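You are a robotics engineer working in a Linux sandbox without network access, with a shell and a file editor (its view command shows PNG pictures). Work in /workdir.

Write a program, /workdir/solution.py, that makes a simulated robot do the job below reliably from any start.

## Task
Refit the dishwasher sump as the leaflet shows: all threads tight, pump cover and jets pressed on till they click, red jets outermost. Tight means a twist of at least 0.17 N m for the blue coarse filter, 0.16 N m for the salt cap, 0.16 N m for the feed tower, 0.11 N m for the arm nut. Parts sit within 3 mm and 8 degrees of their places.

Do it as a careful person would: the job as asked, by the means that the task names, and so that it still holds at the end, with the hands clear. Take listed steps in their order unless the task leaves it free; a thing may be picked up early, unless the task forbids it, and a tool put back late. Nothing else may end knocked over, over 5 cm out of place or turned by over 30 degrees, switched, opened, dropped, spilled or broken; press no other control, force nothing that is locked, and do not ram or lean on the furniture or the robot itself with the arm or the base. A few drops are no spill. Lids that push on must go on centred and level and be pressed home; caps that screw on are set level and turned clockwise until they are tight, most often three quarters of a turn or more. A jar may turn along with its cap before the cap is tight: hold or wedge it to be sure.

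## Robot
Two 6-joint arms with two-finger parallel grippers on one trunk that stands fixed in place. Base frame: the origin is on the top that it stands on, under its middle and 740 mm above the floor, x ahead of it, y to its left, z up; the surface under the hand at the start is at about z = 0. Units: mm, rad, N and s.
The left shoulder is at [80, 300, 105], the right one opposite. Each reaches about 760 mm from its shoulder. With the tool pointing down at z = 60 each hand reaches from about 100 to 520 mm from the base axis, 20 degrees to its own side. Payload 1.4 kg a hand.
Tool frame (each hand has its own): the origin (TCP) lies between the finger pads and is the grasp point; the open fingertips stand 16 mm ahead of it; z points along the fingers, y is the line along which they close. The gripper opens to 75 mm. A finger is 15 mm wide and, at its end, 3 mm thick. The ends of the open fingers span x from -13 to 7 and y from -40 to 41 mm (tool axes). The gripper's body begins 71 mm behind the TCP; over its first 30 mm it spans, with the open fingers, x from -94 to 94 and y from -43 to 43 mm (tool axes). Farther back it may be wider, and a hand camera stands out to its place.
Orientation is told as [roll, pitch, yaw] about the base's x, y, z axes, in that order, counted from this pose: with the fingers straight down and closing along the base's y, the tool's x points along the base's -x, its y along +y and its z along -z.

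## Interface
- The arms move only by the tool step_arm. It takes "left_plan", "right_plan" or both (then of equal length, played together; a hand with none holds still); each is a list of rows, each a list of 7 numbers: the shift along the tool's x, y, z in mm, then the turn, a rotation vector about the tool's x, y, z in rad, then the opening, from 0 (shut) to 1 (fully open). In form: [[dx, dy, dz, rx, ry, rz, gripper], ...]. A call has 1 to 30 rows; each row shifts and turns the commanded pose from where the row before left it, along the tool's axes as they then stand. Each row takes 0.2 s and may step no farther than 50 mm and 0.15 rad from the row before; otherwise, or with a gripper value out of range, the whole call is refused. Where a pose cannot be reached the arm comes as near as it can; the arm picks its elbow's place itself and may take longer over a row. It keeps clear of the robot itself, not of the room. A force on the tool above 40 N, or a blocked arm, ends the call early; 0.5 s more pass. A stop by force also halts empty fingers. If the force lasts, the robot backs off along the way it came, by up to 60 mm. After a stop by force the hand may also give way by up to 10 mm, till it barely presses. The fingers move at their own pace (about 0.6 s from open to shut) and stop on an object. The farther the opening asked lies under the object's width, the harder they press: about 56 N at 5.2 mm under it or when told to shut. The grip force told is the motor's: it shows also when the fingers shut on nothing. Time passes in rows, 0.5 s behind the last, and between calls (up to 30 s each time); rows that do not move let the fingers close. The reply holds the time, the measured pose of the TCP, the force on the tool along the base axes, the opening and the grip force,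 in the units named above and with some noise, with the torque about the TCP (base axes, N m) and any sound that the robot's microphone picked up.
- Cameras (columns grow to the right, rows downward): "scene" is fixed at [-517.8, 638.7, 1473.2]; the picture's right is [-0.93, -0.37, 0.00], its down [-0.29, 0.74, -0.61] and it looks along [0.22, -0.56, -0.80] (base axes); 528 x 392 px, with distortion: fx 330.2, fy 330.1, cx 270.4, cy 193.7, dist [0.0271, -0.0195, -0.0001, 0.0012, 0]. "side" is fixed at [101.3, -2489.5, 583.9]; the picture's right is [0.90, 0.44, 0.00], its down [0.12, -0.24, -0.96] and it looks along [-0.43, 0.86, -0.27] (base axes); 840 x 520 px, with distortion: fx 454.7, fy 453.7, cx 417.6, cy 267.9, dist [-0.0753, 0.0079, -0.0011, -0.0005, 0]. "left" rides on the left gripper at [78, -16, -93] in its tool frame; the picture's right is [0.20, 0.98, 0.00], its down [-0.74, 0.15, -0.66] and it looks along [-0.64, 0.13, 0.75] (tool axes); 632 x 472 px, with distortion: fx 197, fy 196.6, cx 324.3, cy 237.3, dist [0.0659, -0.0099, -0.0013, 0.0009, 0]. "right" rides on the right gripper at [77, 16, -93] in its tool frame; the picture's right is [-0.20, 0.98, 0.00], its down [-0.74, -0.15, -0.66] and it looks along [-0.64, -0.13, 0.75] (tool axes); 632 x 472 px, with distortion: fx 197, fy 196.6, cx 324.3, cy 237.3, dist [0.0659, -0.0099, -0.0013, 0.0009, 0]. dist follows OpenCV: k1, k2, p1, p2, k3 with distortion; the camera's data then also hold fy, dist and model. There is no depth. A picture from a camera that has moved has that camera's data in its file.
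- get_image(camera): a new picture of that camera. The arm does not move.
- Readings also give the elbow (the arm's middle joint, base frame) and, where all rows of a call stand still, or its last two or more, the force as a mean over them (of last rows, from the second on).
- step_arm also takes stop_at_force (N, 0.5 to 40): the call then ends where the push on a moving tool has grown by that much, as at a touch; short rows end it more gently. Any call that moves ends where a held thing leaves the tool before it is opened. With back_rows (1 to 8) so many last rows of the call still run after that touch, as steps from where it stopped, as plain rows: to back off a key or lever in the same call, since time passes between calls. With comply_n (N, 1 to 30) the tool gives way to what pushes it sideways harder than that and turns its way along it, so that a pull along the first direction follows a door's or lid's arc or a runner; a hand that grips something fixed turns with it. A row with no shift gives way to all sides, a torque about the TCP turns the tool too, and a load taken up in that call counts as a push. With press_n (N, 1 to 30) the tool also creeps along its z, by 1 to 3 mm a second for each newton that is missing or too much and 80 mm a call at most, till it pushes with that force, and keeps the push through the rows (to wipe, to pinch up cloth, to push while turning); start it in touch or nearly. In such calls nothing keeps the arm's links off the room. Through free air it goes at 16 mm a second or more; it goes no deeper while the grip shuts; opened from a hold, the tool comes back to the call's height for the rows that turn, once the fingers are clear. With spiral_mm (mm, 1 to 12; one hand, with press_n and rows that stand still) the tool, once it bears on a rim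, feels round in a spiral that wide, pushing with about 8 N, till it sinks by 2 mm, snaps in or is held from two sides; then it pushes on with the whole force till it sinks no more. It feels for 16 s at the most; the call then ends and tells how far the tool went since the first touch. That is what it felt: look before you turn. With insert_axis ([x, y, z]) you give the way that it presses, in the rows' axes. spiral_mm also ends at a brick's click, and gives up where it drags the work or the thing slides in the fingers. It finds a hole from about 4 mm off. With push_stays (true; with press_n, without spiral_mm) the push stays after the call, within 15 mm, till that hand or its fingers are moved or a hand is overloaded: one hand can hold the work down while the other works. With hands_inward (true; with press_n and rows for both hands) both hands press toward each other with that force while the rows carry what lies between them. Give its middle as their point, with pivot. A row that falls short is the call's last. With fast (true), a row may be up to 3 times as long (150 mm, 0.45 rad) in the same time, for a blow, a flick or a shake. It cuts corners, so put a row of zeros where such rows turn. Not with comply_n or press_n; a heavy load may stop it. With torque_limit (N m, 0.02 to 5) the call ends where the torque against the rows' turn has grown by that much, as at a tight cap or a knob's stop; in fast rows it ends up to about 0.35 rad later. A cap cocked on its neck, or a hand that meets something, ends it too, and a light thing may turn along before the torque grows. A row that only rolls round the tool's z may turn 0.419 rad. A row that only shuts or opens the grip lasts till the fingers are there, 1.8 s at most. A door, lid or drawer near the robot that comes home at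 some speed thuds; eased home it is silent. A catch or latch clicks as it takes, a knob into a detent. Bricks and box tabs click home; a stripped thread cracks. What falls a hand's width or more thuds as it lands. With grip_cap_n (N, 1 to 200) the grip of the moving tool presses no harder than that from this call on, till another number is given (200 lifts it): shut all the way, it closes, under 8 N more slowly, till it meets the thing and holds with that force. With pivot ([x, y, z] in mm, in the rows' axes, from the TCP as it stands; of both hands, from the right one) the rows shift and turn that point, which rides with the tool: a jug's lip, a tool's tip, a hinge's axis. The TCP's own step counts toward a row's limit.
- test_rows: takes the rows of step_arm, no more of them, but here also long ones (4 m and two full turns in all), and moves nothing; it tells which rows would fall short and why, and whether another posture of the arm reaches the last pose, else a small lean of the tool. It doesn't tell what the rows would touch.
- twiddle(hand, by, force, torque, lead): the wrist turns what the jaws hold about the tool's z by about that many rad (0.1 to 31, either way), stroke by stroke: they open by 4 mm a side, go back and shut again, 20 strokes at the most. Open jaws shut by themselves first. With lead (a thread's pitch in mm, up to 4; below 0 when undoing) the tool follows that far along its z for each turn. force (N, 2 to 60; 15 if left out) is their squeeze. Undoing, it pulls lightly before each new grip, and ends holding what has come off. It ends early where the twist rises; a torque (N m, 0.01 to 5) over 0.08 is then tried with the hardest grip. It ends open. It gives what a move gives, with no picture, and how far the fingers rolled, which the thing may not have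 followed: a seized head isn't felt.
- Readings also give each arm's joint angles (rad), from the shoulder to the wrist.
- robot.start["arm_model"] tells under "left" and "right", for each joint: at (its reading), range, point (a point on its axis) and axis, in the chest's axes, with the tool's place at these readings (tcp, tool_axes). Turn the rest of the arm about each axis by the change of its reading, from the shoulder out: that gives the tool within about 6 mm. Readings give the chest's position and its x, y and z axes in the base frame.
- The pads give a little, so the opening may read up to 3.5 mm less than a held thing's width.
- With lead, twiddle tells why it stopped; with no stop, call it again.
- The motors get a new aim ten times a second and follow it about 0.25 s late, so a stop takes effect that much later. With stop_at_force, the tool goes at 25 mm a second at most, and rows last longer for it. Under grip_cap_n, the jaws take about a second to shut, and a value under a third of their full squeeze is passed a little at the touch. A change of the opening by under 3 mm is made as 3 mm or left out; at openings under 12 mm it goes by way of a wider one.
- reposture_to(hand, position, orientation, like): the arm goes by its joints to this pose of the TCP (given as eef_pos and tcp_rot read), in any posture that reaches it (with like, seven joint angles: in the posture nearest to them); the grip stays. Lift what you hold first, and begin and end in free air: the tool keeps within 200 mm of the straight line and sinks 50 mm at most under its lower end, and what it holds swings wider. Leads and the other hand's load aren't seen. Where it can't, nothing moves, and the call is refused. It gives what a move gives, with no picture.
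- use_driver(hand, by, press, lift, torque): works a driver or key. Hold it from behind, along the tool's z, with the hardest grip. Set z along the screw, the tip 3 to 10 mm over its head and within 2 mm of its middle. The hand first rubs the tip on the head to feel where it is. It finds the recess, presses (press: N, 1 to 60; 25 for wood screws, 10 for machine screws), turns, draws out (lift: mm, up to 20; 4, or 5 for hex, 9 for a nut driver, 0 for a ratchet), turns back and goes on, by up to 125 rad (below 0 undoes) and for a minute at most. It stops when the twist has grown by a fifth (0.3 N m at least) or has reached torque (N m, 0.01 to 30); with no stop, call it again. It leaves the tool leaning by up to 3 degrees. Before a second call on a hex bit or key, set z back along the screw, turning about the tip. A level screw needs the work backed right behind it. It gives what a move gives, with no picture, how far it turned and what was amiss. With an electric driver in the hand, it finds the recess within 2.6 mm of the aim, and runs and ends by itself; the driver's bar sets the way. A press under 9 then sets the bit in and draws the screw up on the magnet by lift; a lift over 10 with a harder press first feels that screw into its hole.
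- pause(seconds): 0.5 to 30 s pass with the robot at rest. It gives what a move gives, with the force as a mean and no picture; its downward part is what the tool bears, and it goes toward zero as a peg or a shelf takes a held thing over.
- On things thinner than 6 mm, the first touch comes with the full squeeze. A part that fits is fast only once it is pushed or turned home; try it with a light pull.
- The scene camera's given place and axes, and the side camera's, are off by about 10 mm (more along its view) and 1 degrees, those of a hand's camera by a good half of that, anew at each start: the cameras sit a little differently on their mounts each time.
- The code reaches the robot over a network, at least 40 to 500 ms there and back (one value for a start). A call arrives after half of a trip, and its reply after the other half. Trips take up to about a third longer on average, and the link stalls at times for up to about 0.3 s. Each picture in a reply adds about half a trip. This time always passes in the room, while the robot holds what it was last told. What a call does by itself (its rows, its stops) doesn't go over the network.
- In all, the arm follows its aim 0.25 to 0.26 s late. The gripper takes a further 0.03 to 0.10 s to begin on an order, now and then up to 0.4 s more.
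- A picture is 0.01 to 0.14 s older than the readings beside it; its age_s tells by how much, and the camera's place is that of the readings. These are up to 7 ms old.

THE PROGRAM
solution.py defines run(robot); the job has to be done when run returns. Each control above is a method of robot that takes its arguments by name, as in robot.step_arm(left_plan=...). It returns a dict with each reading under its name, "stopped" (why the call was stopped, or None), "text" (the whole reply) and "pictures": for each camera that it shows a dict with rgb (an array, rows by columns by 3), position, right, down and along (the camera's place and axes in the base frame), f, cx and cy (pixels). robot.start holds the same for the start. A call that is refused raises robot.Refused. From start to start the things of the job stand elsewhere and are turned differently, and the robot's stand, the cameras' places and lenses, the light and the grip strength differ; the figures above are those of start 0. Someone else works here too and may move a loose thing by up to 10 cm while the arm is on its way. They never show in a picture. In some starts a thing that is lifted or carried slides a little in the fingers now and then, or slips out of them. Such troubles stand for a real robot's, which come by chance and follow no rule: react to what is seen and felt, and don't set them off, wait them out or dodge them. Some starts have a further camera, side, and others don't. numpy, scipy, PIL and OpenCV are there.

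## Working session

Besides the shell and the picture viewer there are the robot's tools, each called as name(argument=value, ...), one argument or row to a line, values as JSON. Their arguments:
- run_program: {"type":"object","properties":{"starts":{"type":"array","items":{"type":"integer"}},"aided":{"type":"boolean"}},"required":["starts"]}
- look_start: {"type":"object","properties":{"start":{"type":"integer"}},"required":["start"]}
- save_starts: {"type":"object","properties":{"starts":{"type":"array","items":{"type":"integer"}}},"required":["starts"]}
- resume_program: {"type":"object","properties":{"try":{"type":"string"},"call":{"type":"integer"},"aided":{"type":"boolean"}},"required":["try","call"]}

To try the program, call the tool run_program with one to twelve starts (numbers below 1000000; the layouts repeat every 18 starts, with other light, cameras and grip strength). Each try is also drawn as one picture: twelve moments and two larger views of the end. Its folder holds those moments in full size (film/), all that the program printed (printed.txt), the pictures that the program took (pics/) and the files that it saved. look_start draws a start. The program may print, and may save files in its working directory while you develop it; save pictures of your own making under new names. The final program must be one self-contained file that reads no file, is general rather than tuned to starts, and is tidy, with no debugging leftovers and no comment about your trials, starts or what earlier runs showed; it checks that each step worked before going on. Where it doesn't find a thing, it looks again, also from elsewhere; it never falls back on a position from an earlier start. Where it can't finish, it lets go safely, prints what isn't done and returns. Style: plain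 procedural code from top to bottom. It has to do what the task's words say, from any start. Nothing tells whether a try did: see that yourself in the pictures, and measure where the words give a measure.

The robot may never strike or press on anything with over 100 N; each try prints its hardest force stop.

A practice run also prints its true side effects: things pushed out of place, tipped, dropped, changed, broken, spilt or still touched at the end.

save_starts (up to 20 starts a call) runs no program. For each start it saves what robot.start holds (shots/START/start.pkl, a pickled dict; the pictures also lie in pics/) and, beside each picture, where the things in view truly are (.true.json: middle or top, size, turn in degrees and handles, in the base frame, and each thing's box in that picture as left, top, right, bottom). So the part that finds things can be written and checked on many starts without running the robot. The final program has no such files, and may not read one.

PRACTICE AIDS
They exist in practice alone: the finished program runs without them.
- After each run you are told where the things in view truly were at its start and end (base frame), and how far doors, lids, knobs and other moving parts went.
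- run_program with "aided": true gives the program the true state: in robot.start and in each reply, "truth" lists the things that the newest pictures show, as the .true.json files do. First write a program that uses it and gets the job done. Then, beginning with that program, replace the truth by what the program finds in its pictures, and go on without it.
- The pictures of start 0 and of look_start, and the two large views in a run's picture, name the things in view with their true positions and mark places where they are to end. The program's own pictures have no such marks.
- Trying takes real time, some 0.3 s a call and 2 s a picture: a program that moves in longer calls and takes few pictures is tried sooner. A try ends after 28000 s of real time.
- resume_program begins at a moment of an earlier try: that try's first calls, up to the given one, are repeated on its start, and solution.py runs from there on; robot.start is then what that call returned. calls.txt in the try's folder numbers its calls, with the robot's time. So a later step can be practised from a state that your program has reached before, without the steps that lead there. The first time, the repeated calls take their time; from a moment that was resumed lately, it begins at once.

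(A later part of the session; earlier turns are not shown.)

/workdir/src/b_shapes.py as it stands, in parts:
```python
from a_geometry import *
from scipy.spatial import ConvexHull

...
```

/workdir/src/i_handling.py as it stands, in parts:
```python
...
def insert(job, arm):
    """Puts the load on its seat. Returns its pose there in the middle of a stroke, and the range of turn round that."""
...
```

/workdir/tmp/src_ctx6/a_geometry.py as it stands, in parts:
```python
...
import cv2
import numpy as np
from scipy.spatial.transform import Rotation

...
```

```bash
cd /workdir; cat dev/dry.py
```

```text
from harness import *
import c_vision,d_robot,f_motion,g_finding,i_handling,h_planning
J=pickle.load(open('../tmp/jobs.pkl','rb'))
os.makedirs('/tmp/dry',exist_ok=True); os.chdir('/tmp/dry')
def full(job,p): s=seat_of(job,p); return (s.bearing-s.T[2,3])/THREADS[p.kind][1]*6.28 if p.kind in THREADS else 18
class Fake:
    class Refused(Exception): pass
    def __init__(s,job):
        s.job=job; s.T={h:forward(a.base,a.q)[0] for h,a in job.arms.items()}; s.w={h:75 for h in s.T}; s.t=0; s.start={'t':0}; s.q={h:a.q for h,a in job.arms.items()}
    def get_image(s,camera): return {'text':'','pictures':{camera:dict(rgb=np.random.randint(0,255,(472,632,3),np.uint8),f=197,cx=324,cy=237)}}
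    def step_arm(s,left_plan=None,right_plan=None,**k):
        h='left' if left_plan else 'right'; rows=np.array(left_plan or right_plan); arm=s.job.arms[h]; text=''
        assert len(rows)<=30 and norm(rows[:,:3]).max()<50 and norm(rows[:,3:6]).max()<.15,rows
        for r in rows:
            s.T[h]=s.T[h]@frame(turn(r[3:6]),r[:3]); q=joints_for(arm.base,s.T[h]); s.q[h]=s.q[h].clip(q-FRICTION_LAG,q+FRICTION_LAG)
            if joint_room(q)<-.02: print('   limit',q.round(2).tolist())
            b,rad=hand_balls(arm,max(r[6]*75,s.w[h])); c=clearance(apply(true_pose(arm,q),b)[None],rad,surroundings(s.job,arm,s.job.cur))[0]
            if c<-5 and s.T[h][2,3]>0 and not (arm.load and norm(rows[:,:3]).max()<12): s.job.robot.say('   TOUCH',round(c,1))
        s.t+=.2*len(rows)+.8
        s.w[h]=rows[-1,6]*75 or s.width-1.7
        T=forward(arm.base,s.q[h])[0]; tq=0
        if arm.load:
            P=true_pose(arm,joints_for(arm.base,T))@arm.held; seat=seat_of(s.job,arm.load)
            on=norm((P-seat.T)[:2,3])<9
            floor=(seat.T[2,3] if arm.load.seated else seat.bearing) if on else rested(s.job,arm.load,P)[2,3]
            if on and floor-P[2,3]>12: text='heard: snap'; arm.load.turned=20; floor=seat.T[2,3]
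            T=shifted(T,UP*max(floor-P[2,3],0)); tq=.06+.5*(arm.load.turned>full(s.job,arm.load))
        return {'t':s.t,'text':text,'stopped':None,h+'_eef_pos':T[:3,3],h+'_tcp_rot':Rotation.from_matrix(T[:3,:3]@np.diag([-1.,1,-1])).as_euler('xyz'),h+'_gripper_width':s.w[h],h+'_wrist_force':[0,0,0],h+'_ft_torque':[0,0,tq]}
def fakefit(views,shape,T0,spread,*a,**k): return Record(T=T0,score=.7,count=100,information=np.zeros((6,6)))
for m in (c_vision,d_robot,f_motion,g_finding,i_handling): m.fit=fakefit
i_handling.seek=lambda job,views,part,*a:[Record(T=part.T,score=.7)]
i_handling.colour_contrast=lambda *a:1
g0=i_handling.grip
def grip2(job,arm,part,T,width,*a): job.robot.r.width=width; job.cur=part; return g0(job,arm,part,T,width,*a)
i_handling.grip=grip2
s0=i_handling.see_on_seat
def sos(job,part,views):
    part.T=frame(part.T[:3,:3],(*seat_of(job,part).T[:2,3],seat_of(job,part).T[2,3] if part.turned>full(job,part) else seat_of(job,part).bearing))
    i_handling.fit=lambda views,shape,T0,spread,*a,**k:Record(T=T0,score=.7-.01*abs(T0[2,3]-part.T[2,3]),count=100)
    r=s0(job,part,views); i_handling.fit=fakefit; return r
i_handling.see_on_seat=sos
def ph(job,arm): arm.load.turned=20; job.clicks+=1
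i_handling.press_home=ph; i_handling.wiggle=lambda *a:0
for s in map(int,sys.argv[1:]):
    job=J[s]; old=job.parts; job.parts=[new_part(*p) for p in PARTS]
    for p,o in zip(job.parts,old): p.T=o.T; p.score=.7
    job.parts=[p for p in job.parts if p.T is not None]
    job.board=job.sump; job.drift=np.zeros((6,6)); job.clicks=0; job.cur=None
    for a in job.arms.values(): a.q=a.aim=joints_to(a,rest_pose(a)); a.load=None; a.opening=a.width=75; a.aim_checks=2
    job.robot=Logger(Fake(job)); job.robot.snap=lambda *a:0; job.robot.keep=lambda *a:0; t0=time.time()
    try: fit_all(job)
    except Unfinished as e: print('UNF',e)
    print(s,'calls',job.robot.n,'pics',job.robot.pics,'t',round(job.robot.r.t),'cpu',round(time.time()-t0),'touch',open('log.txt').read().count('TOUCH'))
```

resume_program(
  try="015_start25",
  call=717,
  aided=true,
)

```text
start 25: the program ran to its end; ended at 1428 s after 147 calls; force stops 0; side effects: none; picture: runs/018_start25/film.png
truly, at the start (base frame, mm): pump impeller middle [162.0, 85.0, 14.0], turned -43.0 degrees; flat sieve middle [433.0, 295.0, 19.0], turned -90.0 degrees; fine filter middle [403.0, 390.0, 32.0], turned -173.0 degrees; salt strainer middle [399.0, -123.0, 24.0], turned -135.0 degrees; spray arm middle [246.0, 60.0, 24.0], turned -90.0 degrees; pump cover middle [172.0, -84.0, 17.0], turned 2.0 degrees; blue coarse filter middle [294.0, 459.0, 37.0], turned -37.0 degrees; salt cap middle [479.0, -350.0, 27.0], turned -159.0 degrees; feed tower middle [502.0, 470.0, 27.0], turned 47.0 degrees; arm nut middle [148.0, 312.0, 10.0], turned 9.0 degrees; red jet middle [456.0, -105.0, 20.0], turned 26.0 degrees; green jet middle [401.0, -170.0, 20.0], turned -90.0 degrees; red jet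 middle [410.0, -378.0, 9.0], turned -36.0 degrees; dishwasher sump middle [400.0, 60.0, 32.0], turned -90.0 degrees; red tea towel middle [366.0, -531.0, 25.0], its own corners [[510.0, -547.0, 1.0], [363.0, -467.0, 3.0], [269.0, -610.0, 1.0], [381.0, -602.0, 1.0]], 21% lying open; beige work board middle [358.0, 60.0, 11.0], turned -90.0 degrees
truly, at the end (base frame, mm): flat sieve middle [384.0, 142.0, 43.0], turned -120.0 degrees; fine filter middle [384.0, 142.0, 56.0], turned 134.0 degrees; spray arm middle [423.0, 59.0, 119.0], turned -87.0 degrees; pump cover middle [348.0, 9.0, 52.0], turned 23.0 degrees; blue coarse filter middle [383.0, 142.0, 63.0], turned -39.0 degrees; salt cap middle [435.0, -40.0, 51.0], turned -54.0 degrees; feed tower middle [422.0, 60.0, 87.0], turned 139.0 degrees; arm nut middle [422.0, 60.0, 135.0], turned 80.0 degrees; red jet middle [429.0, -65.0, 131.0], turned -47.0 degrees; green jet middle [426.0, -9.0, 131.0], turned -72.0 degrees; red jet middle [416.0, 184.0, 131.0], turned 146.0 degrees; red tea towel middle [366.0, -531.0, 25.0], its own corners [[510.0, -547.0, 1.0], [363.0, -467.0, 3.0], [269.0, -610.0, 1.0], [381.0, -602.0, 1.0]], 21% lying open
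The sump is refitted.
```

```bash
cd /workdir; grep -E "PART|slip|hover|wiggle|press|SETBACK|heard|plan|load .*mine|tipped|straighten" runs/018_start25/log.txt | tail -90 | cut -c1-200
```

```text
PART flat sieve call 718 t 1212.30 wall 2.00 cpu 0.75 MB 105
PART salt strainer call 718 t 1212.30 wall 2.01 cpu 0.75 MB 105
PART impeller call 718 t 1212.30 wall 2.01 cpu 0.75 MB 105
PART fine filter call 718 t 1212.30 wall 2.01 cpu 0.76 MB 105
PART pump cover call 718 t 1212.30 wall 2.01 cpu 0.76 MB 105
PART salt cap call 718 t 1212.30 wall 2.01 cpu 0.76 MB 105
PART coarse filter call 718 t 1212.30 wall 2.02 cpu 0.76 MB 105
PART feed tower call 718 t 1212.30 wall 2.02 cpu 0.76 MB 105
PART bearing ring call 718 t 1212.30 wall 2.02 cpu 0.77 MB 105
PART spray arm call 718 t 1212.30 wall 2.02 cpu 0.77 MB 105
PART arm nut call 718 t 1212.30 wall 2.03 cpu 0.77 MB 105
PART spray arm call 718 t 1212.30 wall 2.03 cpu 0.77 MB 105
  straighten left -0.42 -12.88 [391.6 181.5 140.9]
PART green jet call 727 t 1223.80 wall 30.08 cpu 2.73 MB 135
  plan right 2.65 lean 25.00 15.80 joints (0.35 0.13 2.07 0.46 -0.07 -0.11) False
      #10 p8 load 0.60: mine-true [-2.5 -0.7 1.4] true [392.0, -173.0, 58.0] tilt 1 yaw -91.0 [49.0, 68.0]
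      #11 p9 load 0.60: mine-true [-3.7 0.3 0.6] true [427.0, -10.0, 148.0] tilt 4 yaw -75.0 [139.0, 158.0]
  hover [0.6 -0.4 11.5] 3.52 rim 8.60 bearing 2.50
    wiggle 1.20 [-1.6 -1.7 -1.6] F [0.9 0.4 4.3]
      #13 p10 load 0.55: mine-true [-4.1 -0.1 -0.7] true [423.0, -9.0, 129.0] tilt 3 yaw -75.0 [119.0, 138.0]
      #14 p10 tipped 0.65: mine-true [-2.5 0.4 -1.0] true [422.0, 60.0, 119.0] tilt 4 yaw -90.0 [98.0, 141.0]
  slip [-1.0 -1.1 2.2] sight [64.0 54.1 -54.6] doubt 0.70 depth -0.36 score 0.65 tilt 3.69
    press 9 [-2.3 -2.5 -3.7] F [-0.9 1.1 6.9] 0
    press 14 [-3.8 -3.6 -5.3] F [0.1 -1.1 10.4] 0
  ! 750 t 1254.1 heard: snap
    press 19 [-3.5 -4.3 -7.5] F [-0.6 0.3 14.8] 1
PART spray arm call 754 t 1257.60 wall 112.63 cpu 7.54 MB 152
PART green jet call 754 t 1257.60 wall 112.63 cpu 7.54 MB 152
  plan left 2.64 lean 25.00 15.80 joints (-1.13 0.80 1.06 0.80 -0.04 -0.10) False
      #21 p16 load 0.60: mine-true [-4.7 1.3 2.2] true [293.0, -168.0, 57.0] tilt 0 yaw 155.0 [48.0, 66.0]
      #22 p17 load 0.58: mine-true [-1.4 -0.1 0.5] true [426.0, 128.0, 148.0] tilt 3 yaw -174.0 [139.0, 158.0]
  hover [-0.0 -0.6 11.3] 3.32 rim 8.60 bearing 2.50
    wiggle 1.20 [-1.1 0.6 -2.4] F [0.8 -0.9 4.5]
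      #24 p18 load 0.53: mine-true [-1.6 0.4 -1.0] true [424.0, 129.0, 129.0] tilt 3 yaw -174.0 [119.0, 138.0]
      #25 p18 tipped 0.62: mine-true [-1.9 0.3 -1.3] true [422.0, 60.0, 119.0] tilt 3 yaw -92.0 [98.0, 141.0]
  slip [-0.1 0.4 1.6] sight [78.8 -36.3 -49.8] doubt 0.42 depth -0.02 score 0.62 tilt 3.38
    press 9 [-2.3 0.2 -4.0] F [-0.7 -0.9 5.9] 0
    press 14 [-3.3 1.7 -5.6] F [-1.4 0.2 10.5] 0
  ! 779 t 1294.3 heard: snap
    press 19 [-3.7 2.1 -7.2] F [-0.4 -0.6 15.4] 1
PART spray arm call 783 t 1297.80 wall 209.92 cpu 12.90 MB 174
PART red jet call 783 t 1297.80 wall 209.92 cpu 12.90 MB 174
  plan right 3.11 lean 40.00 15.80 joints (0.28 0.56 1.51 0.91 -0.72 -1.40) False
      #32 p24 load 0.63: mine-true [-0.5 -2.9 0.6] true [457.0, -118.0, 53.0] tilt 0 yaw 26.0 [44.0, 62.0]
      #33 p25 load 0.61: mine-true [-3.2 -0.0 0.4] true [422.0, -68.0, 149.0] tilt 4 yaw -47.0 [139.0, 159.0]
  hover [0.1 -0.7 12.2] 3.44 rim 8.60 bearing 2.50
    wiggle 1.20 [-4.6 -2.3 -6.1] F [0.5 1.3 4.4]
      #35 p26 load 0.57: mine-true [-4.4 -0.4 -0.6] true [427.0, -66.0, 125.0] tilt 3 yaw -47.0 [115.0, 134.0]
      #36 p26 tipped 0.60: mine-true [-1.5 1.6 -1.0] true [422.0, 59.0, 119.0] tilt 4 yaw -88.0 [97.0, 142.0]
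  slip [-1.7 -1.3 2.5] sight [86.5 35.6 -35.3] doubt 1.16 depth -0.20 score 0.60 tilt 4.09
    press 9 [-4.4 -2.1 -9.1] F [-0.7 0.0 7.0] 0
    press 14 [-5.4 -4.3 -11.7] F [-1.8 -0.9 10.2] 0
  ! 806 t 1332.3 heard: snap
    press 19 [-7.4 -2.7 -14.1] F [1.0 0.0 15.9] 1
PART spray arm call 810 t 1335.80 wall 322.66 cpu 17.36 MB 197
PART red jet call 810 t 1335.80 wall 322.66 cpu 17.36 MB 197
  plan right 8.83 lean -130.00 15.80 joints (-0.15 0.37 1.77 0.93 -0.09 -1.26) True
      #43 p32 load 0.68: mine-true [-5.1 -2.9 2.1] true [410.0, -378.0, 47.0] tilt 134 yaw -36.0 [34.0, 60.0]
      #44 p33 load 0.67: mine-true [-3.2 -1.1 2.2] true [350.0, -257.0, 40.0] tilt 91 yaw -180.0 [30.0, 50.0]
  plan left 3.61 lean -45.00 15.80 joints (-1.02 0.93 0.97 0.48 0.40 0.41) False
      #49 p38 load 0.64: mine-true [-1.8 1.6 1.3] true [345.0, -233.0, 46.0] tilt 89 yaw 180.0 [37.0, 56.0]
      #50 p39 load 0.68: mine-true [0.1 0.3 1.8] true [417.0, 184.0, 148.0] tilt 6 yaw 145.0 [137.0, 158.0]
  hover [0.0 -0.1 12.4] 3.45 rim 8.60 bearing 2.50
    wiggle 1.20 [0.0 -1.7 -5.6] F [1.7 -2.1 4.6]
      #52 p40 load 0.67: mine-true [-0.1 -1.1 1.2] true [419.0, 186.0, 124.0] tilt 5 yaw 145.0 [114.0, 134.0]
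      #53 p40 tipped 0.65: mine-true [-0.7 -0.5 -1.4] true [422.0, 60.0, 119.0] tilt 4 yaw -89.0 [96.0, 142.0]
  slip [0.2 -0.4 3.1] sight [14.7 -1.5 -98.9] doubt 1.12 depth 0.04 score 0.65 tilt 3.80
    press 9 [-1.6 -2.3 -7.8] F [-0.3 1.0 8.7] 0
    press 14 [-2.5 -2.9 -10.4] F [-0.4 2.1 11.3] 0
  ! 856 t 1414.2 heard: snap
    press 19 [-2.8 -2.3 -12.6] F [0.2 0.3 16.1] 1
PART spray arm call 860 t 1417.60 wall 600.24 cpu 33.05 MB 250
PART end call 864 t 1427.60 wall 625.21 cpu 33.40 MB 250
```

View /workdir/runs/018_start25/film.png

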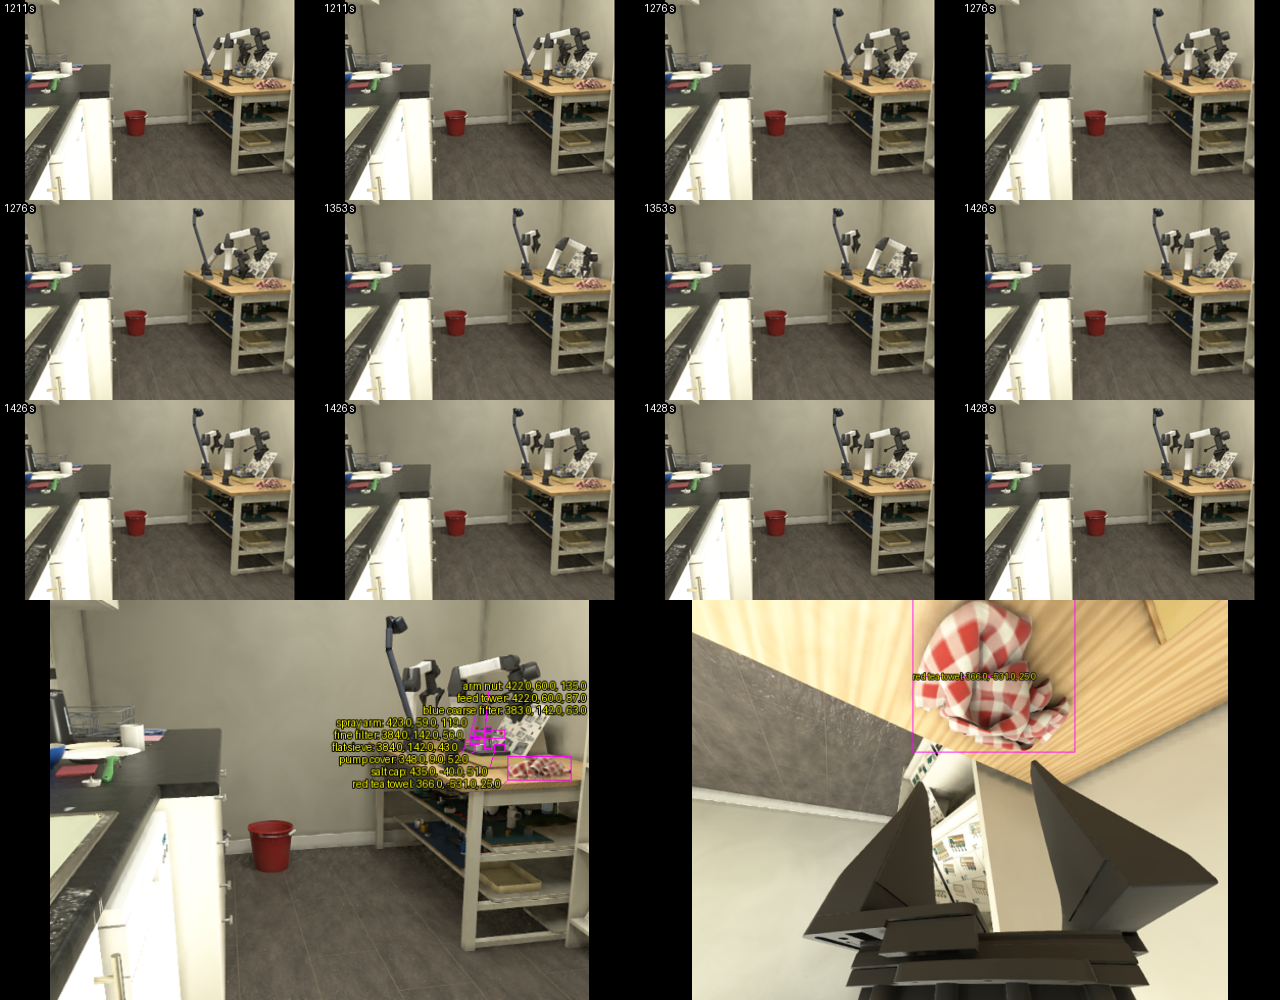

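```bash
cd /workdir; cp -r src tmp/src_ctx7a; cat > dev/build.py <<'E'
import glob,re,sys
head='''"""Refits a dishwasher sump with two arms.

The hand cameras find the sump and the loose parts by fitting their shapes to the pictures; the sump also serves to
correct the arms' readings. The parts then go on in the leaflet's order, each checked by a look, a twist or a click.
"""
'''
out=[]; imports=[]
for f in sorted(glob.glob('/workdir/src/[a-z]_*.py')):
    for l in open(f).read().rstrip('\n').split('\n'):
        s=l.strip()
        if re.match(r'from [a-z]_\w+ import \*',s) or s.endswith('# DEV') or re.match(r'(note|snap)\(',s): continue
        if s.startswith('from scipy'): imports.append(l); continue
        out.append(l.replace('# FINAL ',''))
    out+=['','']
t='\n'.join(out)
t=t.replace('import numpy as np\n','import numpy as np\n'+'\n'.join(sorted(set(imports)))+'\n',1)
t=re.sub(r'\n{4,}','\n\n\n',t).rstrip('\n')+'\n'
t=re.sub(r'(import \w+)\n\n\n# -',r'\1\n\n# -',t)
open(sys.argv[1],'w').write(head+t)
E
python dev/build.py tmp/built.py; wc tmp/built.py; python -m pyflakes tmp/built.py 2>&1 | head; python -c "
import sys; sys.path.insert(0,'tmp'); import built"; cat solution.py; head -20 tmp/built.py
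```

```text
 1982 13578 96330 tmp/built.py
python3.13: No module named pyflakes
import os; os.environ['OPENBLAS_NUM_THREADS']='1'; os.environ['OMP_NUM_THREADS']='1'
import sys; sys.path.insert(0,'/workdir/dev')
from harness import run
"""Refits a dishwasher sump with two arms.

The hand cameras find the sump and the loose parts by fitting their shapes to the pictures; the sump also serves to
correct the arms' readings. The parts then go on in the leaflet's order, each checked by a look, a twist or a click.
"""
import re
import types

import cv2
import numpy as np
from scipy.spatial import ConvexHull
from scipy.spatial.transform import Rotation

# ---------------------------------------------------------------- frames

EX, EY, UP = np.eye(3)
Record = types.SimpleNamespace


def unit(v):
```

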